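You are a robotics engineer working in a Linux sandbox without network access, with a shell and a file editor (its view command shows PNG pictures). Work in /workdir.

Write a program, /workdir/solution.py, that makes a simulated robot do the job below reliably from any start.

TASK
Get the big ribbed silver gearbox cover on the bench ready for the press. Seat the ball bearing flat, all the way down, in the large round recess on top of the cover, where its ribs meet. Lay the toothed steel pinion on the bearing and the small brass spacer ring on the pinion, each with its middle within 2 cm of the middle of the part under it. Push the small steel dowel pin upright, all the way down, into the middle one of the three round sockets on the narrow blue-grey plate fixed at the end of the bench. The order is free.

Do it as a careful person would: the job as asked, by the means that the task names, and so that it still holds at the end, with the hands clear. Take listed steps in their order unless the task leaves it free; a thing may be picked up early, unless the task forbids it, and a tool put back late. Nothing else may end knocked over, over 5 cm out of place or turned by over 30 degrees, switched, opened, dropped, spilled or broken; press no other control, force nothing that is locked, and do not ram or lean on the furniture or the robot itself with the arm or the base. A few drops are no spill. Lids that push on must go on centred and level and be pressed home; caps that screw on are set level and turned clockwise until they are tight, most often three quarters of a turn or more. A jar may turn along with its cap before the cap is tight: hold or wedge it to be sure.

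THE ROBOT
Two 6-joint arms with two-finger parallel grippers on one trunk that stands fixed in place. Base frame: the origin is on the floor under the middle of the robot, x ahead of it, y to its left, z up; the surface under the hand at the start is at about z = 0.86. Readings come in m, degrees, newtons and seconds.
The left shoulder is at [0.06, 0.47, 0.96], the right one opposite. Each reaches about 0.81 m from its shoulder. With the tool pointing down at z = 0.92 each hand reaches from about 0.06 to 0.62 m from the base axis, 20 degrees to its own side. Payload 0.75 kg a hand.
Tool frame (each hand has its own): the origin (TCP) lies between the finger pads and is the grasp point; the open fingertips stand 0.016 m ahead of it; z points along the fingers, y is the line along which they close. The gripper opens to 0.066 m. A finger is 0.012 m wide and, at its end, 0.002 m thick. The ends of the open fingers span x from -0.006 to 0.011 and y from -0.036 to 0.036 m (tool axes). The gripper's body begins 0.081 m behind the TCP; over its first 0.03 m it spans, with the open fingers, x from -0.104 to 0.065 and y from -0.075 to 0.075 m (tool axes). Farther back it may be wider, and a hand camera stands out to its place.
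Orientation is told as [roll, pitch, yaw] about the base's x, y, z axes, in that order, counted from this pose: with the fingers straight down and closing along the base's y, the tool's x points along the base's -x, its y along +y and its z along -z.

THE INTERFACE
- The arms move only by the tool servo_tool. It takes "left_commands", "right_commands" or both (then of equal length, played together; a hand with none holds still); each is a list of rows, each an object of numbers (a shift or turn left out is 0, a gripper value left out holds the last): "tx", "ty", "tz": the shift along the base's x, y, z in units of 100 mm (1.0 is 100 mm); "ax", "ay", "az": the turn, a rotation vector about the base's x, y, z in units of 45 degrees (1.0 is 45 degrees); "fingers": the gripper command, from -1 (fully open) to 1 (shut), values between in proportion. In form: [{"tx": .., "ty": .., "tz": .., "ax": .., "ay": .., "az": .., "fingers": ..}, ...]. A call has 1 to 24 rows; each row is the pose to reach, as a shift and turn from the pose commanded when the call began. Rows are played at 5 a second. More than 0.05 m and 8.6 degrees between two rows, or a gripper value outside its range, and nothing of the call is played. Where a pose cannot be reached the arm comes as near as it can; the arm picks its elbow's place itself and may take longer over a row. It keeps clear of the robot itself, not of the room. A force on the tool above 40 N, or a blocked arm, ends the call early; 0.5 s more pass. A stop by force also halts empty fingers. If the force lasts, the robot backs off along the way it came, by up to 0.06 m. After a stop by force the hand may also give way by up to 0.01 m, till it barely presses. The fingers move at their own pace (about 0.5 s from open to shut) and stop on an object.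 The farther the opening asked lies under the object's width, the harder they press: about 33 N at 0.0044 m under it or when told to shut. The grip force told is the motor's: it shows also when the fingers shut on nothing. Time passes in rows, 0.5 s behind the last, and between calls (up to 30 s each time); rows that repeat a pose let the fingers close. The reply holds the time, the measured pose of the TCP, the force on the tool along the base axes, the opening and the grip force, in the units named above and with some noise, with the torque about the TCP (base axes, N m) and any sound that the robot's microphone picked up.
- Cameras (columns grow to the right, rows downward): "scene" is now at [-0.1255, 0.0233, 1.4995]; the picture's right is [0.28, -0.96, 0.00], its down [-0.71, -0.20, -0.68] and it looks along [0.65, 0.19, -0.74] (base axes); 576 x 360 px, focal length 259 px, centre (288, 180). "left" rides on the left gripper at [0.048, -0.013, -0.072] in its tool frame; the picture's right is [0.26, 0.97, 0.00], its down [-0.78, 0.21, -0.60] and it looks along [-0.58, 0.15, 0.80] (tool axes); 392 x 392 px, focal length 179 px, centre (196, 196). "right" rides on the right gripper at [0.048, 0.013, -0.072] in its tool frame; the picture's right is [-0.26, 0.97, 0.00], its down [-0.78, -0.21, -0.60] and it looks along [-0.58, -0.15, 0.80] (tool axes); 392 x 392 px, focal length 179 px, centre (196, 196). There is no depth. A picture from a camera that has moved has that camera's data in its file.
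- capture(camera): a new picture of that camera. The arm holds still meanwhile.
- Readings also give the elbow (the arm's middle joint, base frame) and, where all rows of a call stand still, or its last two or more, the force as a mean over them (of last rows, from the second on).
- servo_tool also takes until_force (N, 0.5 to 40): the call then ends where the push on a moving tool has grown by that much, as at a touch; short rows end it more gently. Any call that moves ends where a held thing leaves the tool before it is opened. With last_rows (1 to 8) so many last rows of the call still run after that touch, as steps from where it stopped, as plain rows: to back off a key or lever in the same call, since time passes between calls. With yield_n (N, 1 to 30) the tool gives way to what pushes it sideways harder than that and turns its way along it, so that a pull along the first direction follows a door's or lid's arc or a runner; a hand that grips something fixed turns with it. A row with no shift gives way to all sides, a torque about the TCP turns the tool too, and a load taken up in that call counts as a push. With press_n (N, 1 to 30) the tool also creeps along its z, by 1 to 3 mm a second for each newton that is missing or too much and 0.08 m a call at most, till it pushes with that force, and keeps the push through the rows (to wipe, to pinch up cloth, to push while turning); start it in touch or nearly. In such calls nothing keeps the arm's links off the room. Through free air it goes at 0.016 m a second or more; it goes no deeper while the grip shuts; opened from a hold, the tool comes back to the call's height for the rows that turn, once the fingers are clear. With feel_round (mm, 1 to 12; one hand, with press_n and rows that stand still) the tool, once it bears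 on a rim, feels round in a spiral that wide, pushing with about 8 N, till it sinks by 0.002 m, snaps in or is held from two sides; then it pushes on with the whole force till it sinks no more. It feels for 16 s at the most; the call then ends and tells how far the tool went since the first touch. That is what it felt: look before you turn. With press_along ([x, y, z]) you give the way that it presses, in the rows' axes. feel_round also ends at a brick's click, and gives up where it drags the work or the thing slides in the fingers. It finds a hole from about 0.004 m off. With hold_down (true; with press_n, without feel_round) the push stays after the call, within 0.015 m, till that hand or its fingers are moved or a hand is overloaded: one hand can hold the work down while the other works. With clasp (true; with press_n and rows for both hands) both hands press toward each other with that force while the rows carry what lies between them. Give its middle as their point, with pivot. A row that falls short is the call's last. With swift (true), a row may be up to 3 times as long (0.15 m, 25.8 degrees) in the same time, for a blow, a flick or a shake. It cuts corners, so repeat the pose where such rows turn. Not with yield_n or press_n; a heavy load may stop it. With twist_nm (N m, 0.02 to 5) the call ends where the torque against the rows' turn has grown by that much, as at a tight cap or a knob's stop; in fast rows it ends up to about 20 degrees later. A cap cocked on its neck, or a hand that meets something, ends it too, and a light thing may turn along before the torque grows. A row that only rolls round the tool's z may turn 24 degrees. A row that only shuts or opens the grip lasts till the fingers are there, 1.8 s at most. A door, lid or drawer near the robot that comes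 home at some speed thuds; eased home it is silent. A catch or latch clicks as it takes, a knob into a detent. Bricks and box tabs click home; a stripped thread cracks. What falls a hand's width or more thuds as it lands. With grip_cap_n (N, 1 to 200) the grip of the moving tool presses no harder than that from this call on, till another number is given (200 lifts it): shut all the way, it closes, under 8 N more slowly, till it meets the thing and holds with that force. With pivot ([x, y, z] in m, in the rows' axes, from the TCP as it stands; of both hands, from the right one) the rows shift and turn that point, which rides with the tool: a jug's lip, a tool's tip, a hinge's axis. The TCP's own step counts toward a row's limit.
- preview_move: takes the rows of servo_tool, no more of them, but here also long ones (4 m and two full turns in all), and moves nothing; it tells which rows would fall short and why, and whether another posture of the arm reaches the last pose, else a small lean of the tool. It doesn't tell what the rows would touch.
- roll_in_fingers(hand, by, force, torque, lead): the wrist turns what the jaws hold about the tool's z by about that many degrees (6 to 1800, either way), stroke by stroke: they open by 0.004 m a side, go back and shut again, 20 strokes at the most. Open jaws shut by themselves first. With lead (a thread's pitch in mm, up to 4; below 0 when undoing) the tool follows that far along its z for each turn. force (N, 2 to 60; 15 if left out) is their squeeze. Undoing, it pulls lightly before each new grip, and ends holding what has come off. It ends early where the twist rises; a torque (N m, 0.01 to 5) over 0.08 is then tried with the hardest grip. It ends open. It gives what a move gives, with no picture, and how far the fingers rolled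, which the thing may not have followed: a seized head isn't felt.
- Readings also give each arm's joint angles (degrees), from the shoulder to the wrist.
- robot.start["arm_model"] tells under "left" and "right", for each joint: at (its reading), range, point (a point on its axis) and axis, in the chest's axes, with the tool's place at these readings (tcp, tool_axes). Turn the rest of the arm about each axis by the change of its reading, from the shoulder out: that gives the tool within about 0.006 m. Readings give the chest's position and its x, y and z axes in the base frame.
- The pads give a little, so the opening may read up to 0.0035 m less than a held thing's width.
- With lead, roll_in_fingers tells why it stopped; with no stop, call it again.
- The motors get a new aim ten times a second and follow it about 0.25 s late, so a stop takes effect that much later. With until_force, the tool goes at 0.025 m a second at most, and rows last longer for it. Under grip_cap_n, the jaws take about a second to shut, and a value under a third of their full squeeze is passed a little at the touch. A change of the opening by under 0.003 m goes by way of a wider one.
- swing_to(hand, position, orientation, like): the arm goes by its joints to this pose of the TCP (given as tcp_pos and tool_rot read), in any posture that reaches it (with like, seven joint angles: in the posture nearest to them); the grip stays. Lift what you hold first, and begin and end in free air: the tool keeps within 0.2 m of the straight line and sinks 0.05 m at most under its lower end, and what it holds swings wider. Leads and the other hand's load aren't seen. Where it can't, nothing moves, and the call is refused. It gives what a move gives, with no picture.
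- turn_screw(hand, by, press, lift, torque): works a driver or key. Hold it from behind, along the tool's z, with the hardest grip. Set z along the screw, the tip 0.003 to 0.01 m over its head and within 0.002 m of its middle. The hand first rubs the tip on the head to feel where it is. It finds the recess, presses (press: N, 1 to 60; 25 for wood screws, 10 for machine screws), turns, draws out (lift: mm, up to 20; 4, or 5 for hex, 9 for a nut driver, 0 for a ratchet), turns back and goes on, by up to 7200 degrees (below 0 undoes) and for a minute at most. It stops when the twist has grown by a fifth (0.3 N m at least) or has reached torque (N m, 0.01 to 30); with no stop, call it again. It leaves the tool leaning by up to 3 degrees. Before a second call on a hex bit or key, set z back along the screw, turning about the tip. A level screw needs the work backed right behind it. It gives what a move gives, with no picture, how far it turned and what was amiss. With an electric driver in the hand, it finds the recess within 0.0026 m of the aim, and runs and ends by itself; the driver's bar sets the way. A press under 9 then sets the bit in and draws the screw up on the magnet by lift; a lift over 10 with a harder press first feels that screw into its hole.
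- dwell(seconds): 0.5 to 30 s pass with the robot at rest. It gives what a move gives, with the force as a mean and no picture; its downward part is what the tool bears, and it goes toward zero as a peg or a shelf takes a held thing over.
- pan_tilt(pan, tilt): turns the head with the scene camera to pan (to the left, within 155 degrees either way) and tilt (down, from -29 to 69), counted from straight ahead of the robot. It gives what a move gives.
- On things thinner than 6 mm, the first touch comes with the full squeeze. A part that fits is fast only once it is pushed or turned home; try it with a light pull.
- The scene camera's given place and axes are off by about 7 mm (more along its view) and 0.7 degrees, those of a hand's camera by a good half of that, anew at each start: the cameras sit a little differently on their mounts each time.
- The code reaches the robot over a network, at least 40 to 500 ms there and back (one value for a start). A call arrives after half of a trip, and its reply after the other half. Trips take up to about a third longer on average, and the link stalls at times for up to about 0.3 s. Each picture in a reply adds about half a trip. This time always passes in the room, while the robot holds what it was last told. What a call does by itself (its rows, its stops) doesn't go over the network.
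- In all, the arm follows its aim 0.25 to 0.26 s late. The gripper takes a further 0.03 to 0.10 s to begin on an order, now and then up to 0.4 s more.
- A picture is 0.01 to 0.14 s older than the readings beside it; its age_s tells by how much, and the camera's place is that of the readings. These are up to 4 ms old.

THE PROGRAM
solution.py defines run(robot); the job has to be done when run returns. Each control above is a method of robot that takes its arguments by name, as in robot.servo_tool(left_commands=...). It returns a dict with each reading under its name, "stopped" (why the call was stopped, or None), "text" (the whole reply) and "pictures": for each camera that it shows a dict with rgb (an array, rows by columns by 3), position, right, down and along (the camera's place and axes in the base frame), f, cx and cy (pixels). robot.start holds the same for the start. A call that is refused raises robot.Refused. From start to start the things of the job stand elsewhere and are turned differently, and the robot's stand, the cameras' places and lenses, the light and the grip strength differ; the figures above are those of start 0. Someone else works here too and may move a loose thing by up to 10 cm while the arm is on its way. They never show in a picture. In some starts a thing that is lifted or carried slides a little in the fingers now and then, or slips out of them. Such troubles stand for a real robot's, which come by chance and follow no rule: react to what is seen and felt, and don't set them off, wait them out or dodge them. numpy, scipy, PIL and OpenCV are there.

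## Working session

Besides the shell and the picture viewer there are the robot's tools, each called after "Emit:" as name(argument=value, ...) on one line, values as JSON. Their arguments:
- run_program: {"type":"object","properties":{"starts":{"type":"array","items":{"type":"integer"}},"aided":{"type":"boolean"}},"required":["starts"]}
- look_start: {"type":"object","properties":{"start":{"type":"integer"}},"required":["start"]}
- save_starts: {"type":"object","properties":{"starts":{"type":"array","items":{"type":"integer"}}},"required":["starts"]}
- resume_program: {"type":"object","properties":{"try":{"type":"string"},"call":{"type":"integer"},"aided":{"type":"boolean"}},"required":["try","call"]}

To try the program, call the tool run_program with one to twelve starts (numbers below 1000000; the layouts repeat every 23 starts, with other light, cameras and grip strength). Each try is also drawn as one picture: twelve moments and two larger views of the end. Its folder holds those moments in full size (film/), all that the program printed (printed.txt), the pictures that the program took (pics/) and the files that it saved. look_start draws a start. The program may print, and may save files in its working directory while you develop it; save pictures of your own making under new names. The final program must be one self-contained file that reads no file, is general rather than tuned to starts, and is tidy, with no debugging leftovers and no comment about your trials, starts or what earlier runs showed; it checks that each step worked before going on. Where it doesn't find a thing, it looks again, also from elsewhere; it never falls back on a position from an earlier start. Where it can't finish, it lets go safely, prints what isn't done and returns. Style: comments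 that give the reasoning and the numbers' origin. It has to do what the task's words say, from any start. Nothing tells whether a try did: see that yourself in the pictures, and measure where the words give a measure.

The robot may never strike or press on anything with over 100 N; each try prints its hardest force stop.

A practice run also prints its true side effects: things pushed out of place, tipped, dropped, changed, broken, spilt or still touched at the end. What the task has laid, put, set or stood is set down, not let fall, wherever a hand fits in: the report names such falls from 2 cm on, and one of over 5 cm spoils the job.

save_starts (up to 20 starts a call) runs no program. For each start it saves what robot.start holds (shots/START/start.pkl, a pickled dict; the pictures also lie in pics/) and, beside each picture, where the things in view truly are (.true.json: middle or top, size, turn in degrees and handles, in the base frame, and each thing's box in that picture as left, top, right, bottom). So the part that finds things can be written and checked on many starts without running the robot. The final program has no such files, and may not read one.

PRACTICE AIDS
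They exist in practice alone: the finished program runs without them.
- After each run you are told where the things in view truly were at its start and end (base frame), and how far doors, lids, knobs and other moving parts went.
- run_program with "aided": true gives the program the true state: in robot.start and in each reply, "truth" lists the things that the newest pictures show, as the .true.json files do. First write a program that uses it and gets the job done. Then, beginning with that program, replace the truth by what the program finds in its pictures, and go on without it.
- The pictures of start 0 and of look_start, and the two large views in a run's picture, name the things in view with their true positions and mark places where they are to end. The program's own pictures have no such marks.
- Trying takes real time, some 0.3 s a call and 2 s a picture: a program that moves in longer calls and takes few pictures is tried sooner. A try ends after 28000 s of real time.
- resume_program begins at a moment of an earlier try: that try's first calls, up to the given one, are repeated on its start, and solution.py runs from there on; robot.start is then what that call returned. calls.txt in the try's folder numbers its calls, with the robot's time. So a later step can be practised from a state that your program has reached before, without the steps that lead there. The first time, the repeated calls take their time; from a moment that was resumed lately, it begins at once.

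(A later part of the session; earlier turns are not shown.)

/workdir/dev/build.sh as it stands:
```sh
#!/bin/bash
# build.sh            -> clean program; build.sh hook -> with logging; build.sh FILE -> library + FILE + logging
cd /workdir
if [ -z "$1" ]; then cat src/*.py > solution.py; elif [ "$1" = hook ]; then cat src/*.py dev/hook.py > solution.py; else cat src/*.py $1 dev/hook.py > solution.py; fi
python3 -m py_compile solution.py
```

Emit:
run_program(starts=[101,102,103,104,105,106,107,108,109,110,111,112])

```text
start 101: the program ran to its end; ended at 314 s after 149 calls; force stops 0; side effects: none; picture: runs/036_start101/film.png
truly, at the start (base frame, m): ball bearing middle [0.281, 0.204, 0.868], turned -1.0 degrees; cover bearing seat top [0.57, 0.22, 0.911], turned -44.0 degrees; steel pinion middle [0.313, 0.389, 0.871], turned 14.0 degrees; twelve millimetre brass spacer middle [0.352, -0.087, 0.866], turned -42.0 degrees; dowel pin middle [0.445, -0.06, 0.866], turned -90.0 degrees; middle dowel socket top [0.63, -0.15, 0.868], turned -90.0 degrees; gearbox cover middle [0.575, 0.171, 0.895], turned -90.0 degrees; upper bench drawer middle [0.439, 0.147, 0.713], slid to 0.0 (shut 0.0, open 0.38)
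truly, at the end (base frame, m): ball bearing middle [0.57, 0.22, 0.92], turned 25.0 degrees; cover bearing seat top [0.57, 0.22, 0.911], turned -44.0 degrees; steel pinion middle [0.57, 0.22, 0.94], turned 8.0 degrees; twelve millimetre brass spacer middle [0.568, 0.22, 0.957], turned -6.0 degrees; dowel pin middle [0.631, -0.151, 0.893], turned 109.0 degrees; middle dowel socket top [0.63, -0.15, 0.868], turned -90.0 degrees; sponge middle [0.45, 0.55, 0.876]
truly, parts that move: upper bench drawer slides from 0 (shut) to 380 (open) mm: 0 at the start, 0 to 0 on the way, 0 at the end; gauge plunger slides from 0 (shut) to 35 (open) mm: -0 at the start, -0 to -0 on the way, -0 at the end; lower bench drawer slides from 0 (shut) to 380 (open) mm: 0 at the start, 0 to 0 on the way, 0 at the end
not done: nothing

start 102: the program ran to its end; ended at 340 s after 174 calls; force stops 0; side effects: none; picture: runs/036_start102/film.png
truly, at the start (base frame, m): ball bearing middle [0.316, 0.198, 0.868], turned -166.0 degrees; cover bearing seat top [0.57, 0.22, 0.911], turned -44.0 degrees; steel pinion middle [0.367, 0.335, 0.871], turned -177.0 degrees; twelve millimetre brass spacer middle [0.305, -0.027, 0.866], turned -22.0 degrees; dowel pin middle [0.445, -0.06, 0.866], turned -90.0 degrees; middle dowel socket top [0.63, -0.15, 0.868], turned -90.0 degrees; gearbox cover middle [0.575, 0.171, 0.895], turned -90.0 degrees; sponge middle [0.45, 0.55, 0.876]; upper bench drawer middle [0.439, 0.147, 0.713], slid to 0.0 (shut 0.0, open 0.38)
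truly, at the end (base frame, m): ball bearing middle [0.57, 0.22, 0.92], turned -150.0 degrees; cover bearing seat top [0.57, 0.22, 0.911], turned -44.0 degrees; steel pinion middle [0.569, 0.22, 0.94], turned -179.0 degrees; twelve millimetre brass spacer middle [0.567, 0.221, 0.957], turned 21.0 degrees; middle dowel socket top [0.63, -0.15, 0.868], turned -90.0 degrees; sponge middle [0.45, 0.55, 0.876]
truly, parts that move: upper bench drawer slides from 0 (shut) to 380 (open) mm: 0 at the start, 0 to 0 on the way, 0 at the end; gauge plunger slides from 0 (shut) to 35 (open) mm: -0 at the start, -0 to -0 on the way, -0 at the end; lower bench drawer slides from 0 (shut) to 380 (open) mm: 0 at the start, 0 to 0 on the way, 0 at the end
not done: nothing

start 103: the program ran to its end; ended at 412 s after 206 calls; force stops 1, the hardest at 40 N; side effects: none; picture: runs/036_start103/film.png
truly, at the start (base frame, m): ball bearing middle [0.363, 0.16, 0.868], turned -86.0 degrees; cover bearing seat top [0.57, 0.22, 0.911], turned -44.0 degrees; steel pinion middle [0.333, 0.374, 0.871], turned 71.0 degrees; twelve millimetre brass spacer middle [0.271, 0.057, 0.866], turned 18.0 degrees; dowel pin middle [0.445, -0.06, 0.866], turned -90.0 degrees; middle dowel socket top [0.63, -0.15, 0.868], turned -90.0 degrees; gearbox cover middle [0.575, 0.171, 0.895], turned -90.0 degrees; sponge middle [0.45, 0.55, 0.876]; upper bench drawer middle [0.439, 0.147, 0.713], slid to 0.0 (shut 0.0, open 0.38)
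truly, at the end (base frame, m): ball bearing middle [0.57, 0.22, 0.92], turned -70.0 degrees; cover bearing seat top [0.57, 0.22, 0.911], turned -44.0 degrees; steel pinion middle [0.576, 0.224, 0.94], turned 62.0 degrees; twelve millimetre brass spacer middle [0.569, 0.221, 0.957], turned 55.0 degrees; middle dowel socket top [0.63, -0.15, 0.868], turned -90.0 degrees; sponge middle [0.45, 0.55, 0.876]
truly, parts that move: upper bench drawer slides from 0 (shut) to 380 (open) mm: 0 at the start, 0 to 0 on the way, 0 at the end; gauge plunger slides from 0 (shut) to 35 (open) mm: -0 at the start, -0 to -0 on the way, -0 at the end; lower bench drawer slides from 0 (shut) to 380 (open) mm: 0 at the start, 0 to 0 on the way, 0 at the end
not done: nothing

start 104: the program ran to its end; ended at 333 s after 155 calls; force stops 0; side effects: none; picture: runs/036_start104/film.png
truly, at the start (base frame, m): ball bearing middle [0.308, 0.162, 0.868], turned 55.0 degrees; cover bearing seat top [0.57, 0.22, 0.911], turned -44.0 degrees; steel pinion middle [0.318, 0.404, 0.871], turned -134.0 degrees; twelve millimetre brass spacer middle [0.321, 0.066, 0.866], turned 10.0 degrees; dowel pin middle [0.445, -0.06, 0.866], turned -90.0 degrees; middle dowel socket top [0.63, -0.15, 0.868], turned -90.0 degrees; gearbox cover middle [0.575, 0.171, 0.895], turned -90.0 degrees; upper bench drawer middle [0.439, 0.147, 0.713], slid to 0.0 (shut 0.0, open 0.38)
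truly, at the end (base frame, m): ball bearing middle [0.57, 0.22, 0.92], turned 77.0 degrees; cover bearing seat top [0.57, 0.22, 0.911], turned -44.0 degrees; steel pinion middle [0.57, 0.22, 0.94], turned -145.0 degrees; twelve millimetre brass spacer middle [0.568, 0.219, 0.957], turned 45.0 degrees; middle dowel socket top [0.63, -0.15, 0.868], turned -90.0 degrees; sponge middle [0.45, 0.55, 0.876]
truly, parts that move: upper bench drawer slides from 0 (shut) to 380 (open) mm: 0 at the start, 0 to 0 on the way, 0 at the end; gauge plunger slides from 0 (shut) to 35 (open) mm: -0 at the start, -0 to -0 on the way, -0 at the end; lower bench drawer slides from 0 (shut) to 380 (open) mm: 0 at the start, 0 to 0 on the way, 0 at the end
not done: nothing

start 105: the program ran to its end; ended at 327 s after 164 calls; force stops 0; side effects: none; picture: runs/036_start105/film.png
truly, at the start (base frame, m): ball bearing middle [0.306, 0.073, 0.868], turned 153.0 degrees; cover bearing seat top [0.52, 0.17, 0.911], turned -44.0 degrees; steel pinion middle [0.271, 0.233, 0.871], turned 123.0 degrees; twelve millimetre brass spacer middle [0.215, 0.087, 0.866], turned 90.0 degrees; dowel pin middle [0.395, -0.11, 0.866], turned -90.0 degrees; middle dowel socket top [0.58, -0.2, 0.868], turned -90.0 degrees; gearbox cover middle [0.525, 0.121, 0.895], turned -90.0 degrees; upper bench drawer middle [0.389, 0.097, 0.713], slid to 0.0 (shut 0.0, open 0.38)
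truly, at the end (base frame, m): ball bearing middle [0.52, 0.17, 0.92], turned -178.0 degrees; cover bearing seat top [0.52, 0.17, 0.911], turned -44.0 degrees; steel pinion middle [0.519, 0.168, 0.94], turned 141.0 degrees; twelve millimetre brass spacer middle [0.519, 0.171, 0.957], turned 125.0 degrees; dowel pin middle [0.579, -0.201, 0.893], turned 100.0 degrees; middle dowel socket top [0.58, -0.2, 0.868], turned -90.0 degrees; sponge middle [0.4, 0.5, 0.876]; gauge plunger middle [0.7, 0.53, 1.006], slid to -0.0 (shut 0.0, open 0.035)
truly, parts that move: upper bench drawer slides from 0 (shut) to 380 (open) mm: 0 at the start, 0 to 0 on the way, 0 at the end; gauge plunger slides from 0 (shut) to 35 (open) mm: -0 at the start, -0 to -0 on the way, -0 at the end; lower bench drawer slides from 0 (shut) to 380 (open) mm: 0 at the start, 0 to 0 on the way, 0 at the end
not done: nothing

start 106: the program ran to its end; ended at 297 s after 146 calls; force stops 0; side effects: none; picture: runs/036_start106/film.png
truly, at the start (base frame, m): ball bearing middle [0.316, 0.212, 0.868], turned 164.0 degrees; cover bearing seat top [0.57, 0.22, 0.911], turned -44.0 degrees; steel pinion middle [0.345, 0.326, 0.871], turned -91.0 degrees; twelve millimetre brass spacer middle [0.283, 0.068, 0.866], turned 163.0 degrees; dowel pin middle [0.445, -0.06, 0.866], turned -90.0 degrees; middle dowel socket top [0.63, -0.15, 0.868], turned -90.0 degrees; gearbox cover middle [0.575, 0.171, 0.895], turned -90.0 degrees; sponge middle [0.45, 0.55, 0.876]; upper bench drawer middle [0.439, 0.147, 0.713], slid to 0.0 (shut 0.0, open 0.38)
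truly, at the end (base frame, m): ball bearing middle [0.57, 0.22, 0.92], turned -175.0 degrees; cover bearing seat top [0.57, 0.22, 0.911], turned -44.0 degrees; steel pinion middle [0.569, 0.222, 0.94], turned -83.0 degrees; twelve millimetre brass spacer middle [0.569, 0.22, 0.957], turned -167.0 degrees; middle dowel socket top [0.63, -0.15, 0.868], turned -90.0 degrees; sponge middle [0.45, 0.55, 0.876]
truly, parts that move: upper bench drawer slides from 0 (shut) to 380 (open) mm: 0 at the start, 0 to 0 on the way, 0 at the end; gauge plunger slides from 0 (shut) to 35 (open) mm: -0 at the start, -0 to -0 on the way, -0 at the end; lower bench drawer slides from 0 (shut) to 380 (open) mm: 0 at the start, 0 to 0 on the way, 0 at the end
not done: nothing

start 107: the program ran to its end; ended at 351 s after 164 calls; force stops 0; side effects: none; picture: runs/036_start107/film.png
truly, at the start (base frame, m): ball bearing middle [0.336, 0.08, 0.868], turned 111.0 degrees; cover bearing seat top [0.57, 0.22, 0.911], turned -44.0 degrees; steel pinion middle [0.318, 0.411, 0.871], turned 57.0 degrees; twelve millimetre brass spacer middle [0.341, -0.034, 0.866], turned -150.0 degrees; dowel pin middle [0.445, -0.06, 0.866], turned -90.0 degrees; middle dowel socket top [0.63, -0.15, 0.868], turned -90.0 degrees; gearbox cover middle [0.575, 0.171, 0.895], turned -90.0 degrees; upper bench drawer middle [0.439, 0.147, 0.713], slid to 0.0 (shut 0.0, open 0.38); sponge middle [0.45, 0.55, 0.876]
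truly, at the end (base frame, m): ball bearing middle [0.57, 0.22, 0.92], turned 141.0 degrees; cover bearing seat top [0.57, 0.22, 0.911], turned -44.0 degrees; steel pinion middle [0.571, 0.22, 0.94], turned 46.0 degrees; twelve millimetre brass spacer middle [0.57, 0.219, 0.957], turned -115.0 degrees; dowel pin middle [0.63, -0.15, 0.893], turned 102.0 degrees; middle dowel socket top [0.63, -0.15, 0.868], turned -90.0 degrees; sponge middle [0.45, 0.55, 0.876]
truly, parts that move: upper bench drawer slides from 0 (shut) to 380 (open) mm: 0 at the start, 0 to 0 on the way, 0 at the end; gauge plunger slides from 0 (shut) to 35 (open) mm: -0 at the start, -0 to -0 on the way, -0 at the end; lower bench drawer slides from 0 (shut) to 380 (open) mm: 0 at the start, 0 to 0 on the way, 0 at the end
not done: nothing

start 108: the program ran to its end; ended at 354 s after 144 calls; force stops 0; side effects: none; picture: runs/036_start108/film.png
truly, at the start (base frame, m): ball bearing middle [0.285, 0.165, 0.868], turned -109.0 degrees; cover bearing seat top [0.57, 0.22, 0.911], turned -44.0 degrees; steel pinion middle [0.302, 0.327, 0.871], turned 58.0 degrees; twelve millimetre brass spacer middle [0.307, -0.111, 0.866], turned 113.0 degrees; dowel pin middle [0.445, -0.06, 0.866], turned -90.0 degrees; middle dowel socket top [0.63, -0.15, 0.868], turned -90.0 degrees; gearbox cover middle [0.575, 0.171, 0.895], turned -90.0 degrees; upper bench drawer middle [0.439, 0.147, 0.713], slid to 0.0 (shut 0.0, open 0.38)
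truly, at the end (base frame, m): ball bearing middle [0.57, 0.22, 0.92], turned -78.0 degrees; cover bearing seat top [0.57, 0.22, 0.911], turned -44.0 degrees; steel pinion middle [0.571, 0.221, 0.94], turned 62.0 degrees; twelve millimetre brass spacer middle [0.569, 0.221, 0.957], turned 158.0 degrees; middle dowel socket top [0.63, -0.15, 0.868], turned -90.0 degrees; sponge middle [0.45, 0.55, 0.876]
truly, parts that move: upper bench drawer slides from 0 (shut) to 380 (open) mm: 0 at the start, 0 to 0 on the way, 0 at the end; gauge plunger slides from 0 (shut) to 35 (open) mm: -0 at the start, -0 to -0 on the way, -0 at the end; lower bench drawer slides from 0 (shut) to 380 (open) mm: 0 at the start, 0 to 0 on the way, 0 at the end
not done: nothing

start 109: the program ran to its end; ended at 373 s after 179 calls; force stops 0; side effects: none; picture: runs/036_start109/film.png
truly, at the start (base frame, m): ball bearing middle [0.338, 0.168, 0.868], turned 85.0 degrees; cover bearing seat top [0.57, 0.22, 0.911], turned -44.0 degrees; steel pinion middle [0.331, 0.413, 0.871], turned -72.0 degrees; twelve millimetre brass spacer middle [0.297, -0.072, 0.866], turned -28.0 degrees; dowel pin middle [0.445, -0.06, 0.866], turned -90.0 degrees; middle dowel socket top [0.63, -0.15, 0.868], turned -90.0 degrees; gearbox cover middle [0.575, 0.171, 0.895], turned -90.0 degrees; upper bench drawer middle [0.439, 0.147, 0.713], slid to 0.0 (shut 0.0, open 0.38)
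truly, at the end (base frame, m): ball bearing middle [0.57, 0.22, 0.92], turned 105.0 degrees; cover bearing seat top [0.57, 0.22, 0.911], turned -44.0 degrees; steel pinion middle [0.571, 0.22, 0.94], turned -85.0 degrees; twelve millimetre brass spacer middle [0.567, 0.22, 0.957], turned 20.0 degrees; dowel pin middle [0.63, -0.15, 0.893], turned 119.0 degrees; middle dowel socket top [0.63, -0.15, 0.868], turned -90.0 degrees; sponge middle [0.45, 0.55, 0.876]
truly, parts that move: upper bench drawer slides from 0 (shut) to 380 (open) mm: 0 at the start, 0 to 0 on the way, 0 at the end; gauge plunger slides from 0 (shut) to 35 (open) mm: -0 at the start, -0 to -0 on the way, -0 at the end; lower bench drawer slides from 0 (shut) to 380 (open) mm: 0 at the start, 0 to 0 on the way, 0 at the end
the left arm was stopped: stopped in row 8 (left hand): the held thing left the tool; the commanded pose is now the measured one
not done: nothing

start 110: the program ran to its end; ended at 464 s after 221 calls; force stops 0; side effects: none; picture: runs/036_start110/film.png
truly, at the start (base frame, m): ball bearing middle [0.3, 0.12, 0.868], turned 179.0 degrees; cover bearing seat top [0.57, 0.22, 0.911], turned -44.0 degrees; steel pinion middle [0.327, 0.336, 0.871], turned -123.0 degrees; twelve millimetre brass spacer middle [0.358, -0.001, 0.866], turned -23.0 degrees; dowel pin middle [0.445, -0.06, 0.866], turned -90.0 degrees; middle dowel socket top [0.63, -0.15, 0.868], turned -90.0 degrees; gearbox cover middle [0.575, 0.171, 0.895], turned -90.0 degrees; upper bench drawer middle [0.439, 0.147, 0.713], slid to 0.0 (shut 0.0, open 0.38)
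truly, at the end (base frame, m): ball bearing middle [0.57, 0.22, 0.92], turned -150.0 degrees; cover bearing seat top [0.57, 0.22, 0.911], turned -44.0 degrees; steel pinion middle [0.57, 0.219, 0.94], turned -136.0 degrees; twelve millimetre brass spacer middle [0.569, 0.22, 0.957], turned 12.0 degrees; middle dowel socket top [0.63, -0.15, 0.868], turned -90.0 degrees; sponge middle [0.45, 0.55, 0.876]
truly, parts that move: upper bench drawer slides from 0 (shut) to 380 (open) mm: 0 at the start, 0 to 0 on the way, 0 at the end; gauge plunger slides from 0 (shut) to 35 (open) mm: -0 at the start, -0 to -0 on the way, -0 at the end; lower bench drawer slides from 0 (shut) to 380 (open) mm: 0 at the start, 0 to 0 on the way, 0 at the end
the pinion is not where it was
the left arm was stopped: stopped in row 10 (left hand): the held thing left the tool; the commanded pose is now the measured one
the dowel pin is no longer held as it was
not done: nothing

start 111: the program ran to its end; ended at 393 s after 184 calls; force stops 0; side effects: none; picture: runs/036_start111/film.png
truly, at the start (base frame, m): ball bearing middle [0.233, 0.11, 0.868], turned 160.0 degrees; cover bearing seat top [0.52, 0.22, 0.911], turned -44.0 degrees; steel pinion middle [0.279, 0.347, 0.871], turned 125.0 degrees; twelve millimetre brass spacer middle [0.281, -0.09, 0.866], turned 21.0 degrees; dowel pin middle [0.395, -0.06, 0.866], turned -90.0 degrees; middle dowel socket top [0.58, -0.15, 0.868], turned -90.0 degrees; gearbox cover middle [0.525, 0.171, 0.895], turned -90.0 degrees; upper bench drawer middle [0.389, 0.147, 0.713], slid to 0.0 (shut 0.0, open 0.38); sponge middle [0.4, 0.55, 0.876]
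truly, at the end (base frame, m): ball bearing middle [0.52, 0.22, 0.92], turned -165.0 degrees; cover bearing seat top [0.52, 0.22, 0.911], turned -44.0 degrees; steel pinion middle [0.52, 0.22, 0.94], turned 127.0 degrees; twelve millimetre brass spacer middle [0.519, 0.218, 0.957], turned 89.0 degrees; dowel pin middle [0.58, -0.151, 0.893], turned 110.0 degrees; middle dowel socket top [0.58, -0.15, 0.868], turned -90.0 degrees; sponge middle [0.4, 0.55, 0.876]; gauge plunger middle [0.7, 0.58, 1.006], slid to -0.0 (shut 0.0, open 0.035)
truly, parts that move: upper bench drawer slides from 0 (shut) to 380 (open) mm: 0 at the start, 0 to 0 on the way, 0 at the end; gauge plunger slides from 0 (shut) to 35 (open) mm: -0 at the start, -0 to -0 on the way, -0 at the end; lower bench drawer slides from 0 (shut) to 380 (open) mm: 0 at the start, 0 to 0 on the way, 0 at the end
the spacer ring is not where it was
not done: nothing

start 112: the program ran to its end; ended at 385 s after 189 calls; force stops 0; side effects: none; picture: runs/036_start112/film.png
truly, at the start (base frame, m): ball bearing middle [0.335, 0.173, 0.868], turned 10.0 degrees; cover bearing seat top [0.57, 0.22, 0.911], turned -44.0 degrees; steel pinion middle [0.356, 0.293, 0.871], turned 119.0 degrees; twelve millimetre brass spacer middle [0.315, -0.006, 0.866], turned 96.0 degrees; dowel pin middle [0.445, -0.06, 0.866], turned -90.0 degrees; middle dowel socket top [0.63, -0.15, 0.868], turned -90.0 degrees; gearbox cover middle [0.575, 0.171, 0.895], turned -90.0 degrees; upper bench drawer middle [0.439, 0.147, 0.713], slid to 0.0 (shut 0.0, open 0.38)
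truly, at the end (base frame, m): ball bearing middle [0.57, 0.22, 0.92], turned 26.0 degrees; cover bearing seat top [0.57, 0.22, 0.911], turned -44.0 degrees; steel pinion middle [0.571, 0.22, 0.94], turned 129.0 degrees; twelve millimetre brass spacer middle [0.57, 0.22, 0.957], turned 131.0 degrees; dowel pin middle [0.631, -0.151, 0.893], turned 116.0 degrees; middle dowel socket top [0.63, -0.15, 0.868], turned -90.0 degrees; sponge middle [0.45, 0.55, 0.876]
truly, parts that move: upper bench drawer slides from 0 (shut) to 380 (open) mm: 0 at the start, 0 to 0 on the way, 0 at the end; gauge plunger slides from 0 (shut) to 35 (open) mm: -0 at the start, -0 to -0 on the way, -0 at the end; lower bench drawer slides from 0 (shut) to 380 (open) mm: 0 at the start, 0 to 0 on the way, 0 at the end
the left arm was stopped: stopped in row 14 (left hand): the held thing left the tool; the commanded pose is now the measured one
the left arm was stopped: stopped in row 8 (left hand): the held thing left the tool; the commanded pose is now the measured one
not done: nothing
```

```bash
cd /workdir; cp solution.py dev/good036.py; ls runs/036_start103/pics | tail -8; ls runs/036_start103/film; grep -n -i 'stop' runs/036_start103/calls.txt | cut -c1-250; sed -n 1,3p runs/036_start103/calls.txt | cut -c1-250; cat dev/mont.py
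```

```text
231_right.json
231_right.png
237_right.json
237_right.png
241_left.json
241_left.png
242_left.json
242_left.png
00_0s.png
01_31s.png
02_48s.png
03_75s.png
04_100s.png
05_119s.png
06_152s.png
07_183s.png
08_231s.png
09_295s.png
10_348s.png
11_412s.png
1 4.2 s servo_tool
2 8.4 s servo_tool
3 9.8 s pan_tilt
import sys,cv2,numpy as np
# usage: mont.py out scale cols files...
out,sc,cols=sys.argv[1],float(sys.argv[2]),int(sys.argv[3]); ims=[]
for f in sys.argv[4:]:
    crop=None
    if ':' in f: f,c=f.split(':'); crop=list(map(int,c.split(',')))
    im=cv2.imread(f)
    if crop: im=im[crop[1]:crop[3],crop[0]:crop[2]]
    im=cv2.resize(im,None,fx=sc,fy=sc,interpolation=cv2.INTER_CUBIC if sc>1 else cv2.INTER_AREA)
    cv2.putText(im,'/'.join(f.split('/')[-3::2]),(3,12),0,0.45,(0,255,255),1); ims.append(im)
h=max(i.shape[0] for i in ims);w=max(i.shape[1] for i in ims)
rows=(len(ims)+cols-1)//cols; M=np.zeros((rows*h,cols*w,3),np.uint8)
for k,i in enumerate(ims): M[k//cols*h:k//cols*h+i.shape[0],k%cols*w:k%cols*w+i.shape[1]]=i
cv2.imwrite(out,M)
```

```bash
cd /workdir; cat > dev/endpin.sh <<'EOF'
#!/bin/bash
# last right-hand picture of each try of a run
f=""; for r in runs/$1_start*; do f="$f $(ls $r/pics/*_right.png | tail -1):86,90,306,310"; done
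python3 dev/mont.py v/a.png 1.5 4 $f
EOF
chmod +x dev/endpin.sh; dev/endpin.sh 036; awk '{printf "%s%s ", $1, substr($4,1,1)} END{print ""}' runs/036_start103/calls.txt; ls runs/036_start103/pics/*png | xargs -n1 basename | tr '\n' ' '
```

```text
1s 2s 3p 4c 5s 6c 7s 8c 9s 10s 11s 12c 13s 14s 15s 16s 17s 18s 19c 20s 21s 22s 23s 24s 25c 26s 27s 28c 29s 30s 31s 32s 33s 34c 35s 36c 37s 38s 39s 40s 41c 42s 43c 44s 45s 46s 47s 48c 49s 50s 51s 52c 53s 54s 55s 56s 57c 58s 59c 60c 61s 62c 63s 64s 65s 66c 67s 68s 69c 70s 71s 72s 73c 74s 75c 76s 77s 78s 79s 80c 81s 82c 83s 84s 85s 86s 87c 88s 89c 90c 91s 92c 93s 94s 95s 96c 97s 98s 99c 100s 101s 102s 103s 104s 105s 106s 107s 108s 109s 110c 111s 112c 113s 114c 115s 116c 117s 118s 119s 120s 121c 122s 123s 124s 125c 126s 127s 128c 129s 130c 131s 132s 133s 134c 135s 136s 137s 138s 139c 140s 141s 142c 143s 144s 145c 146c 147s 148c 149s 150s 151c 152s 153s 154c 155c 156s 157s 158s 159s 160s 161c 162s 163s 164c 165c 166s 167s 168s 169s 170c 171s 172s 173s 174s 175s 176s 177s 178s 179c 180s 181s 182s 183s 184s 185s 186s 187c 188s 189s 190s 191s 192c 193s 194s 195c 196s 197s 198s 199s 200c 201s 202s 203s 204c 205c 206s 
000_left.png 000_right.png 000_scene.png 005_scene.png 008_left.png 011_left.png 016_left.png 025_left.png 032_left.png 036_left.png 044_left.png 046_left.png 054_left.png 056_left.png 063_left.png 069_left.png 075_left.png 077_left.png 078_left.png 081_left.png 085_left.png 089_left.png 094_left.png 096_left.png 102_left.png 104_left.png 110_left.png 112_left.png 113_left.png 116_left.png 120_left.png 124_left.png 136_left.png 139_left.png 141_left.png 143_left.png 149_left.png 154_right.png 158_right.png 160_right.png 165_right.png 170_right.png 174_right.png 177_right.png 178_right.png 180_right.png 184_right.png 187_right.png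 188_right.png 194_right.png 198_right.png 199_right.png 204_right.png 214_right.png 223_right.png 228_right.png 231_right.png 237_right.png 241_left.png 242_left.png 
```

View /workdir/v/a.png

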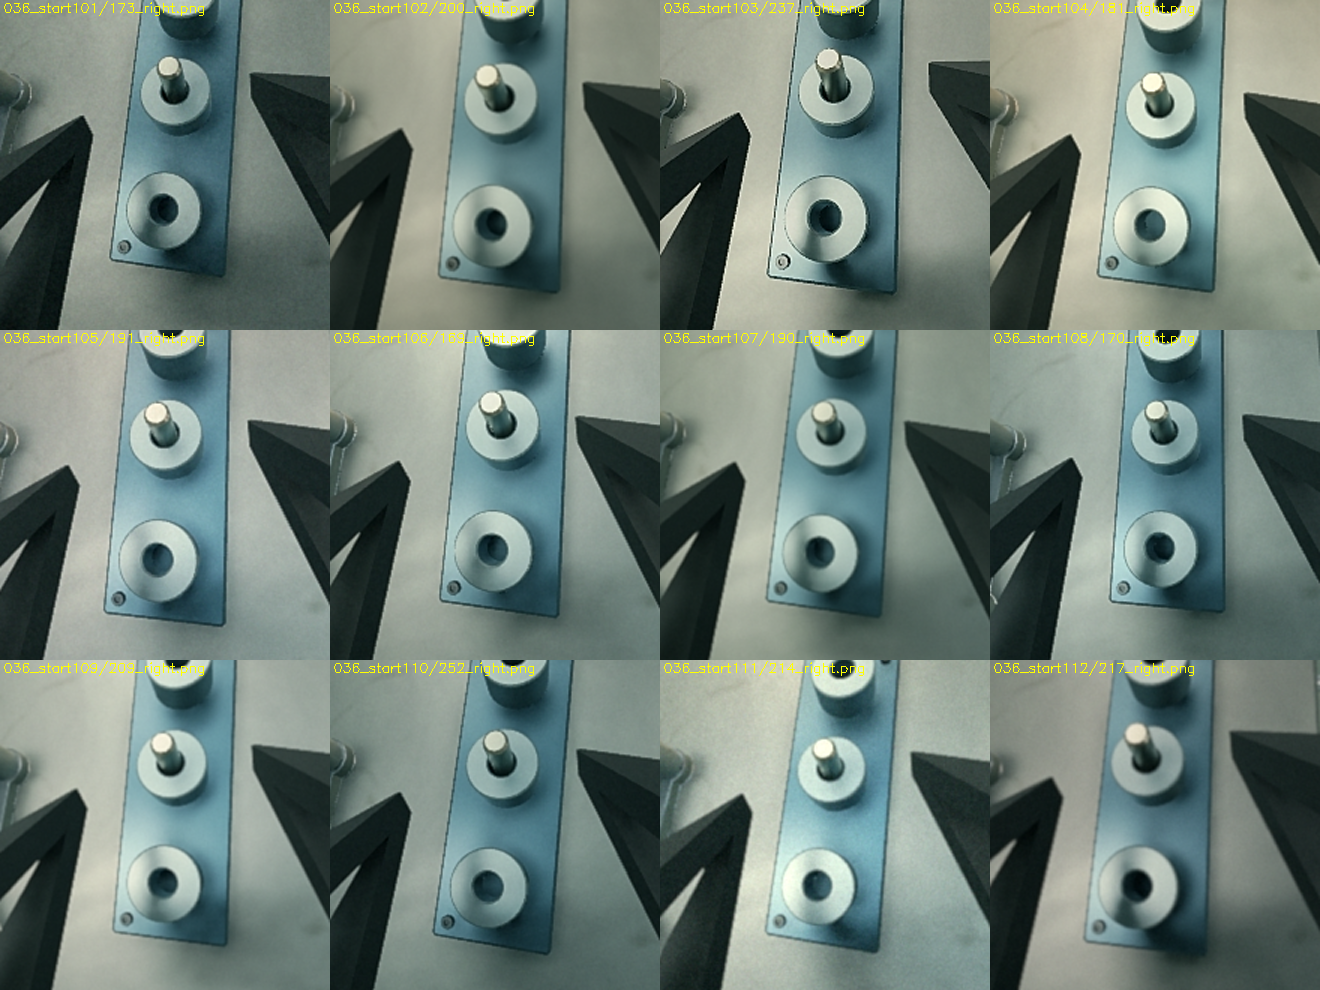

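```bash
cd /workdir; dev/build.sh hook
```

```text
(no output)
```

Emit:
run_program(starts=[103,42,43,44,45,46,47,48,49,50,51,52], aided=true)

```text
start 103: the program ran to its end; ended at 416 s after 202 calls; force stops 1, the hardest at 40 N; side effects: none; picture: runs/037_start103/film.png
truly, at the start (base frame, m): ball bearing middle [0.363, 0.16, 0.868], turned -86.0 degrees; cover bearing seat top [0.57, 0.22, 0.911], turned -44.0 degrees; steel pinion middle [0.333, 0.374, 0.871], turned 71.0 degrees; twelve millimetre brass spacer middle [0.271, 0.057, 0.866], turned 18.0 degrees; dowel pin middle [0.445, -0.06, 0.866], turned -90.0 degrees; middle dowel socket top [0.63, -0.15, 0.868], turned -90.0 degrees; gearbox cover middle [0.575, 0.171, 0.895], turned -90.0 degrees; sponge middle [0.45, 0.55, 0.876]; upper bench drawer middle [0.439, 0.147, 0.713], slid to 0.0 (shut 0.0, open 0.38)
truly, at the end (base frame, m): ball bearing middle [0.57, 0.22, 0.92], turned -81.0 degrees; cover bearing seat top [0.57, 0.22, 0.911], turned -44.0 degrees; steel pinion middle [0.574, 0.22, 0.94], turned 62.0 degrees; twelve millimetre brass spacer middle [0.569, 0.22, 0.957], turned 56.0 degrees; middle dowel socket top [0.63, -0.15, 0.868], turned -90.0 degrees; sponge middle [0.45, 0.55, 0.876]
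truly, parts that move: upper bench drawer slides from 0 (shut) to 380 (open) mm: 0 at the start, 0 to 0 on the way, 0 at the end; gauge plunger slides from 0 (shut) to 35 (open) mm: -0 at the start, -0 to -0 on the way, -0 at the end; lower bench drawer slides from 0 (shut) to 380 (open) mm: 0 at the start, 0 to 0 on the way, 0 at the end
12 the ball bearing is not where it was
202 not done: nothing
calls 202 t 416 cpu 46

start 42: the program ran to its end; ended at 358 s after 177 calls; force stops 0; side effects: none; picture: runs/037_start42/film.png
truly, at the start (base frame, m): ball bearing middle [0.233, 0.11, 0.868], turned 160.0 degrees; cover bearing seat top [0.52, 0.22, 0.911], turned -44.0 degrees; steel pinion middle [0.279, 0.347, 0.871], turned 125.0 degrees; twelve millimetre brass spacer middle [0.281, -0.09, 0.866], turned 21.0 degrees; dowel pin middle [0.395, -0.06, 0.866], turned -90.0 degrees; middle dowel socket top [0.58, -0.15, 0.868], turned -90.0 degrees; gearbox cover middle [0.525, 0.171, 0.895], turned -90.0 degrees; sponge middle [0.4, 0.55, 0.876]; upper bench drawer middle [0.389, 0.147, 0.713], slid to 0.0 (shut 0.0, open 0.38)
truly, at the end (base frame, m): ball bearing middle [0.52, 0.22, 0.92], turned -164.0 degrees; cover bearing seat top [0.52, 0.22, 0.911], turned -44.0 degrees; steel pinion middle [0.522, 0.219, 0.94], turned 123.0 degrees; twelve millimetre brass spacer middle [0.52, 0.22, 0.957], turned 46.0 degrees; middle dowel socket top [0.58, -0.15, 0.868], turned -90.0 degrees; sponge middle [0.4, 0.55, 0.876]; gauge plunger middle [0.7, 0.58, 1.006], slid to -0.0 (shut 0.0, open 0.035)
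truly, parts that move: upper bench drawer slides from 0 (shut) to 380 (open) mm: 0 at the start, 0 to 0 on the way, 0 at the end; gauge plunger slides from 0 (shut) to 35 (open) mm: -0 at the start, -0 to -0 on the way, -0 at the end; lower bench drawer slides from 0 (shut) to 380 (open) mm: 0 at the start, 0 to 0 on the way, 0 at the end
80 the spacer ring is not where it was
177 not done: nothing
calls 177 t 358 cpu 41

start 43: the program ran to its end; ended at 306 s after 146 calls; force stops 0; side effects: none; picture: runs/037_start43/film.png
truly, at the start (base frame, m): ball bearing middle [0.335, 0.173, 0.868], turned 10.0 degrees; cover bearing seat top [0.57, 0.22, 0.911], turned -44.0 degrees; steel pinion middle [0.356, 0.293, 0.871], turned 119.0 degrees; twelve millimetre brass spacer middle [0.315, -0.006, 0.866], turned 96.0 degrees; dowel pin middle [0.445, -0.06, 0.866], turned -90.0 degrees; middle dowel socket top [0.63, -0.15, 0.868], turned -90.0 degrees; gearbox cover middle [0.575, 0.171, 0.895], turned -90.0 degrees; upper bench drawer middle [0.439, 0.147, 0.713], slid to 0.0 (shut 0.0, open 0.38)
truly, at the end (base frame, m): ball bearing middle [0.57, 0.22, 0.92], turned 31.0 degrees; cover bearing seat top [0.57, 0.22, 0.911], turned -44.0 degrees; steel pinion middle [0.571, 0.22, 0.94], turned 121.0 degrees; twelve millimetre brass spacer middle [0.568, 0.22, 0.957], turned 137.0 degrees; middle dowel socket top [0.63, -0.15, 0.868], turned -90.0 degrees; sponge middle [0.45, 0.55, 0.876]
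truly, parts that move: upper bench drawer slides from 0 (shut) to 380 (open) mm: 0 at the start, 0 to 0 on the way, 0 at the end; gauge plunger slides from 0 (shut) to 35 (open) mm: -0 at the start, -0 to -0 on the way, -0 at the end; lower bench drawer slides from 0 (shut) to 380 (open) mm: 0 at the start, 0 to 0 on the way, 0 at the end
146 not done: nothing
calls 146 t 306 cpu 37

start 44: the program ran to its end; ended at 338 s after 145 calls; force stops 0; side effects: none; picture: runs/037_start44/film.png
truly, at the start (base frame, m): ball bearing middle [0.355, 0.2, 0.868], turned 64.0 degrees; cover bearing seat top [0.57, 0.22, 0.911], turned -44.0 degrees; steel pinion middle [0.301, 0.31, 0.871], turned 160.0 degrees; twelve millimetre brass spacer middle [0.315, 0.082, 0.866], turned 105.0 degrees; dowel pin middle [0.445, -0.06, 0.866], turned -90.0 degrees; middle dowel socket top [0.63, -0.15, 0.868], turned -90.0 degrees; gearbox cover middle [0.575, 0.171, 0.895], turned -90.0 degrees
truly, at the end (base frame, m): ball bearing middle [0.57, 0.22, 0.92], turned 83.0 degrees; cover bearing seat top [0.57, 0.22, 0.911], turned -44.0 degrees; steel pinion middle [0.569, 0.22, 0.94], turned 169.0 degrees; twelve millimetre brass spacer middle [0.569, 0.219, 0.957], turned 139.0 degrees; middle dowel socket top [0.63, -0.15, 0.868], turned -90.0 degrees; sponge middle [0.45, 0.55, 0.876]
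truly, parts that move: upper bench drawer slides from 0 (shut) to 380 (open) mm: 0 at the start, 0 to 0 on the way, 0 at the end; gauge plunger slides from 0 (shut) to 35 (open) mm: -0 at the start, -0 to -0 on the way, -0 at the end; lower bench drawer slides from 0 (shut) to 380 (open) mm: 0 at the start, 0 to 0 on the way, 0 at the end
145 not done: nothing
calls 145 t 338 cpu 36

start 45: the program ran to its end; ended at 682 s after 355 calls; force stops 0; side effects: none; picture: runs/037_start45/film.png
truly, at the start (base frame, m): ball bearing middle [0.309, 0.205, 0.868], turned -169.0 degrees; cover bearing seat top [0.52, 0.22, 0.911], turned -44.0 degrees; steel pinion middle [0.29, 0.337, 0.871], turned 141.0 degrees; twelve millimetre brass spacer middle [0.237, 0.038, 0.866], turned -64.0 degrees; dowel pin middle [0.395, -0.06, 0.866], turned -90.0 degrees; middle dowel socket top [0.58, -0.15, 0.868], turned -90.0 degrees; gearbox cover middle [0.525, 0.171, 0.895], turned -90.0 degrees; sponge middle [0.4, 0.55, 0.876]; gauge plunger middle [0.7, 0.58, 1.006], slid to -0.0 (shut 0.0, open 0.035); upper bench drawer middle [0.389, 0.147, 0.713], slid to 0.0 (shut 0.0, open 0.38)
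truly, at the end (base frame, m): ball bearing middle [0.52, 0.22, 0.92], turned -140.0 degrees; cover bearing seat top [0.52, 0.22, 0.911], turned -44.0 degrees; steel pinion middle [0.52, 0.218, 0.94], turned 155.0 degrees; twelve millimetre brass spacer middle [0.52, 0.22, 0.957], turned -15.0 degrees; middle dowel socket top [0.58, -0.15, 0.868], turned -90.0 degrees; sponge middle [0.4, 0.55, 0.876]; gauge plunger middle [0.7, 0.58, 1.006], slid to -0.0 (shut 0.0, open 0.035)
truly, parts that move: gauge plunger slides from 0 (shut) to 35 (open) mm: -0 at the start, -0 to -0 on the way, -0 at the end; upper bench drawer slides from 0 (shut) to 380 (open) mm: 0 at the start, 0 to 0 on the way, 0 at the end; lower bench drawer slides from 0 (shut) to 380 (open) mm: 0 at the start, 0 to 0 on the way, 0 at the end
12 the ball bearing is not where it was
67 the left arm was stopped: stopped in row 8 (left hand): the held thing left the tool; the commanded pose is now the measured one
294 the dowel pin does not go into its socket
355 not done: nothing
calls 355 t 682 cpu 62

start 46: the program ran to its end; ended at 373 s after 178 calls; force stops 0; side effects: none; picture: runs/037_start46/film.png
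truly, at the start (base frame, m): ball bearing middle [0.365, 0.076, 0.868], turned -93.0 degrees; cover bearing seat top [0.57, 0.22, 0.911], turned -44.0 degrees; steel pinion middle [0.34, 0.35, 0.871], turned 103.0 degrees; twelve millimetre brass spacer middle [0.277, -0.049, 0.866], turned 42.0 degrees; dowel pin middle [0.445, -0.06, 0.866], turned -90.0 degrees; middle dowel socket top [0.63, -0.15, 0.868], turned -90.0 degrees; gearbox cover middle [0.575, 0.171, 0.895], turned -90.0 degrees; upper bench drawer middle [0.439, 0.147, 0.713], slid to 0.0 (shut 0.0, open 0.38); sponge middle [0.45, 0.55, 0.876]
truly, at the end (base frame, m): ball bearing middle [0.57, 0.22, 0.92], turned -63.0 degrees; cover bearing seat top [0.57, 0.22, 0.911], turned -44.0 degrees; steel pinion middle [0.569, 0.219, 0.94], turned 104.0 degrees; twelve millimetre brass spacer middle [0.57, 0.219, 0.957], turned 103.0 degrees; middle dowel socket top [0.63, -0.15, 0.868], turned -90.0 degrees; sponge middle [0.45, 0.55, 0.876]
truly, parts that move: upper bench drawer slides from 0 (shut) to 380 (open) mm: 0 at the start, 0 to 0 on the way, 0 at the end; gauge plunger slides from 0 (shut) to 35 (open) mm: -0 at the start, -0 to -0 on the way, -0 at the end; lower bench drawer slides from 0 (shut) to 380 (open) mm: 0 at the start, 0 to 0 on the way, 0 at the end
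12 the ball bearing is not where it was
91 the left arm was stopped: stopped in row 8 (left hand): the held thing left the tool; the commanded pose is now the measured one
178 not done: nothing
calls 178 t 373 cpu 51

start 47: the program ran to its end; ended at 468 s after 205 calls; force stops 0; side effects: none; picture: runs/037_start47/film.png
truly, at the start (base frame, m): ball bearing middle [0.322, 0.22, 0.868], turned 26.0 degrees; cover bearing seat top [0.57, 0.22, 0.911], turned -44.0 degrees; steel pinion middle [0.338, 0.368, 0.871], turned 29.0 degrees; twelve millimetre brass spacer middle [0.299, 0.039, 0.866], turned -108.0 degrees; dowel pin middle [0.445, -0.06, 0.866], turned -90.0 degrees; middle dowel socket top [0.63, -0.15, 0.868], turned -90.0 degrees; gearbox cover middle [0.575, 0.171, 0.895], turned -90.0 degrees; sponge middle [0.45, 0.55, 0.876]
truly, at the end (base frame, m): ball bearing middle [0.57, 0.22, 0.92], turned 50.0 degrees; cover bearing seat top [0.57, 0.22, 0.911], turned -44.0 degrees; steel pinion middle [0.571, 0.218, 0.94], turned 23.0 degrees; twelve millimetre brass spacer middle [0.571, 0.22, 0.957], turned -74.0 degrees; dowel pin middle [0.63, -0.151, 0.893], turned 83.0 degrees; middle dowel socket top [0.63, -0.15, 0.868], turned -90.0 degrees; sponge middle [0.45, 0.55, 0.876]
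truly, parts that move: upper bench drawer slides from 0 (shut) to 380 (open) mm: 0 at the start, 0 to 0 on the way, 0 at the end; gauge plunger slides from 0 (shut) to 35 (open) mm: -0 at the start, -0 to -0 on the way, -0 at the end; lower bench drawer slides from 0 (shut) to 380 (open) mm: 0 at the start, 0 to 0 on the way, 0 at the end
123 the right arm was stopped: stopped in row 8 (right hand): the held thing left the tool; the commanded pose is now the measured one
144 the dowel pin is not where it was last seen
205 not done: nothing
calls 205 t 468 cpu 55

start 48: the program ran to its end; ended at 480 s after 208 calls; force stops 0; side effects: none; picture: runs/037_start48/film.png
truly, at the start (base frame, m): ball bearing middle [0.353, 0.206, 0.868], turned -180.0 degrees; cover bearing seat top [0.57, 0.22, 0.911], turned -44.0 degrees; steel pinion middle [0.327, 0.375, 0.871], turned -58.0 degrees; twelve millimetre brass spacer middle [0.362, 0.034, 0.866], turned 144.0 degrees; dowel pin middle [0.445, -0.06, 0.866], turned -90.0 degrees; middle dowel socket top [0.63, -0.15, 0.868], turned -90.0 degrees; gearbox cover middle [0.575, 0.171, 0.895], turned -90.0 degrees; upper bench drawer middle [0.439, 0.147, 0.713], slid to 0.0 (shut 0.0, open 0.38)
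truly, at the end (base frame, m): ball bearing middle [0.57, 0.22, 0.92], turned -160.0 degrees; cover bearing seat top [0.57, 0.22, 0.911], turned -44.0 degrees; steel pinion middle [0.57, 0.218, 0.94], turned -70.0 degrees; twelve millimetre brass spacer middle [0.569, 0.22, 0.957], turned 160.0 degrees; middle dowel socket top [0.63, -0.15, 0.868], turned -90.0 degrees; sponge middle [0.45, 0.55, 0.876]
truly, parts that move: upper bench drawer slides from 0 (shut) to 380 (open) mm: 0 at the start, 0 to 0 on the way, 0 at the end; gauge plunger slides from 0 (shut) to 35 (open) mm: -0 at the start, -0 to -0 on the way, -0 at the end; lower bench drawer slides from 0 (shut) to 380 (open) mm: 0 at the start, 0 to 0 on the way, 0 at the end
56 the left arm was stopped: stopped in row 9 (left hand): the held thing left the tool; the commanded pose is now the measured one
77 the left arm was stopped: stopped in row 8 (left hand): the held thing left the tool; the commanded pose is now the measured one
127 the left arm was stopped: stopped in row 9 (left hand): the held thing left the tool; the commanded pose is now the measured one
208 not done: nothing
calls 208 t 480 cpu 56

start 49: the program ran to its end; ended at 416 s after 230 calls; force stops 0; side effects: none; picture: runs/037_start49/film.png
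truly, at the start (base frame, m): ball bearing middle [0.327, 0.259, 0.868], turned 85.0 degrees; cover bearing seat top [0.57, 0.27, 0.911], turned -44.0 degrees; steel pinion middle [0.349, 0.402, 0.871], turned -180.0 degrees; twelve millimetre brass spacer middle [0.359, 0.133, 0.866], turned 136.0 degrees; dowel pin middle [0.445, -0.01, 0.866], turned -90.0 degrees; middle dowel socket top [0.63, -0.1, 0.868], turned -90.0 degrees; gearbox cover middle [0.575, 0.221, 0.895], turned -90.0 degrees; sponge middle [0.45, 0.6, 0.876]; gauge plunger middle [0.75, 0.63, 1.006], slid to -0.0 (shut 0.0, open 0.035); upper bench drawer middle [0.439, 0.197, 0.713], slid to 0.0 (shut 0.0, open 0.38)
truly, at the end (base frame, m): ball bearing middle [0.57, 0.27, 0.92], turned 100.0 degrees; cover bearing seat top [0.57, 0.27, 0.911], turned -44.0 degrees; steel pinion middle [0.572, 0.27, 0.94], turned 172.0 degrees; twelve millimetre brass spacer middle [0.57, 0.269, 0.957], turned 157.0 degrees; dowel pin middle [0.63, -0.101, 0.893], turned 112.0 degrees; middle dowel socket top [0.63, -0.1, 0.868], turned -90.0 degrees; sponge middle [0.45, 0.6, 0.876]
truly, parts that move: gauge plunger slides from 0 (shut) to 35 (open) mm: -0 at the start, -0 to -0 on the way, -0 at the end; upper bench drawer slides from 0 (shut) to 380 (open) mm: 0 at the start, 0 to 0 on the way, 0 at the end; lower bench drawer slides from 0 (shut) to 380 (open) mm: 0 at the start, 0 to 0 on the way, 0 at the end
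12 the ball bearing is not where it was
230 not done: nothing
calls 230 t 416 cpu 46

start 50: the program ran to its end; ended at 424 s after 203 calls; force stops 0; side effects: none; picture: runs/037_start50/film.png
truly, at the start (base frame, m): ball bearing middle [0.338, 0.128, 0.868], turned -37.0 degrees; cover bearing seat top [0.57, 0.22, 0.911], turned -44.0 degrees; steel pinion middle [0.328, 0.323, 0.871], turned 11.0 degrees; twelve millimetre brass spacer middle [0.368, 0.006, 0.866], turned -16.0 degrees; dowel pin middle [0.445, -0.06, 0.866], turned -90.0 degrees; middle dowel socket top [0.63, -0.15, 0.868], turned -90.0 degrees; gearbox cover middle [0.575, 0.171, 0.895], turned -90.0 degrees; sponge middle [0.45, 0.55, 0.876]; upper bench drawer middle [0.439, 0.147, 0.713], slid to 0.0 (shut 0.0, open 0.38)
truly, at the end (base frame, m): ball bearing middle [0.57, 0.22, 0.92], turned -16.0 degrees; cover bearing seat top [0.57, 0.22, 0.911], turned -44.0 degrees; steel pinion middle [0.572, 0.22, 0.94], turned 15.0 degrees; twelve millimetre brass spacer middle [0.567, 0.221, 0.957], turned 19.0 degrees; middle dowel socket top [0.63, -0.15, 0.868], turned -90.0 degrees; sponge middle [0.45, 0.55, 0.876]
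truly, parts that move: upper bench drawer slides from 0 (shut) to 380 (open) mm: 0 at the start, 0 to 0 on the way, 0 at the end; gauge plunger slides from 0 (shut) to 35 (open) mm: -0 at the start, -0 to -0 on the way, -0 at the end; lower bench drawer slides from 0 (shut) to 380 (open) mm: 0 at the start, 0 to 0 on the way, 0 at the end
203 not done: nothing
calls 203 t 424 cpu 37

start 51: the program ran to its end; ended at 282 s after 140 calls; force stops 0; side effects: none; picture: runs/037_start51/film.png
truly, at the start (base frame, m): ball bearing middle [0.28, 0.171, 0.868], turned 82.0 degrees; cover bearing seat top [0.57, 0.22, 0.911], turned -44.0 degrees; steel pinion middle [0.322, 0.277, 0.871], turned -49.0 degrees; twelve millimetre brass spacer middle [0.318, -0.048, 0.866], turned 48.0 degrees; dowel pin middle [0.445, -0.06, 0.866], turned -90.0 degrees; middle dowel socket top [0.63, -0.15, 0.868], turned -90.0 degrees; gearbox cover middle [0.575, 0.171, 0.895], turned -90.0 degrees; upper bench drawer middle [0.439, 0.147, 0.713], slid to 0.0 (shut 0.0, open 0.38)
truly, at the end (base frame, m): ball bearing middle [0.57, 0.22, 0.92], turned 111.0 degrees; cover bearing seat top [0.57, 0.22, 0.911], turned -44.0 degrees; steel pinion middle [0.571, 0.22, 0.94], turned -38.0 degrees; twelve millimetre brass spacer middle [0.568, 0.219, 0.957], turned 93.0 degrees; middle dowel socket top [0.63, -0.15, 0.868], turned -90.0 degrees; sponge middle [0.45, 0.55, 0.876]
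truly, parts that move: upper bench drawer slides from 0 (shut) to 380 (open) mm: 0 at the start, 0 to 0 on the way, 0 at the end; gauge plunger slides from 0 (shut) to 35 (open) mm: -0 at the start, -0 to -0 on the way, -0 at the end; lower bench drawer slides from 0 (shut) to 380 (open) mm: 0 at the start, 0 to 0 on the way, 0 at the end
140 not done: nothing
calls 140 t 282 cpu 34

start 52: the program ran to its end; ended at 344 s after 158 calls; force stops 0; side effects: none; picture: runs/037_start52/film.png
truly, at the start (base frame, m): ball bearing middle [0.316, 0.148, 0.868], turned 57.0 degrees; cover bearing seat top [0.57, 0.22, 0.911], turned -44.0 degrees; steel pinion middle [0.356, 0.362, 0.871], turned -79.0 degrees; twelve millimetre brass spacer middle [0.273, 0.02, 0.866], turned -17.0 degrees; dowel pin middle [0.445, -0.06, 0.866], turned -90.0 degrees; middle dowel socket top [0.63, -0.15, 0.868], turned -90.0 degrees; gearbox cover middle [0.575, 0.171, 0.895], turned -90.0 degrees; upper bench drawer middle [0.439, 0.147, 0.713], slid to 0.0 (shut 0.0, open 0.38); sponge middle [0.45, 0.55, 0.876]
truly, at the end (base frame, m): ball bearing middle [0.57, 0.22, 0.92], turned 83.0 degrees; cover bearing seat top [0.57, 0.22, 0.911], turned -44.0 degrees; steel pinion middle [0.571, 0.22, 0.94], turned -82.0 degrees; twelve millimetre brass spacer middle [0.57, 0.22, 0.957], turned 17.0 degrees; middle dowel socket top [0.63, -0.15, 0.868], turned -90.0 degrees; sponge middle [0.45, 0.55, 0.876]
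truly, parts that move: upper bench drawer slides from 0 (shut) to 380 (open) mm: 0 at the start, 0 to 0 on the way, 0 at the end; gauge plunger slides from 0 (shut) to 35 (open) mm: -0 at the start, -0 to -0 on the way, -0 at the end; lower bench drawer slides from 0 (shut) to 380 (open) mm: 0 at the start, 0 to 0 on the way, 0 at the end
158 not done: nothing
calls 158 t 344 cpu 36
```

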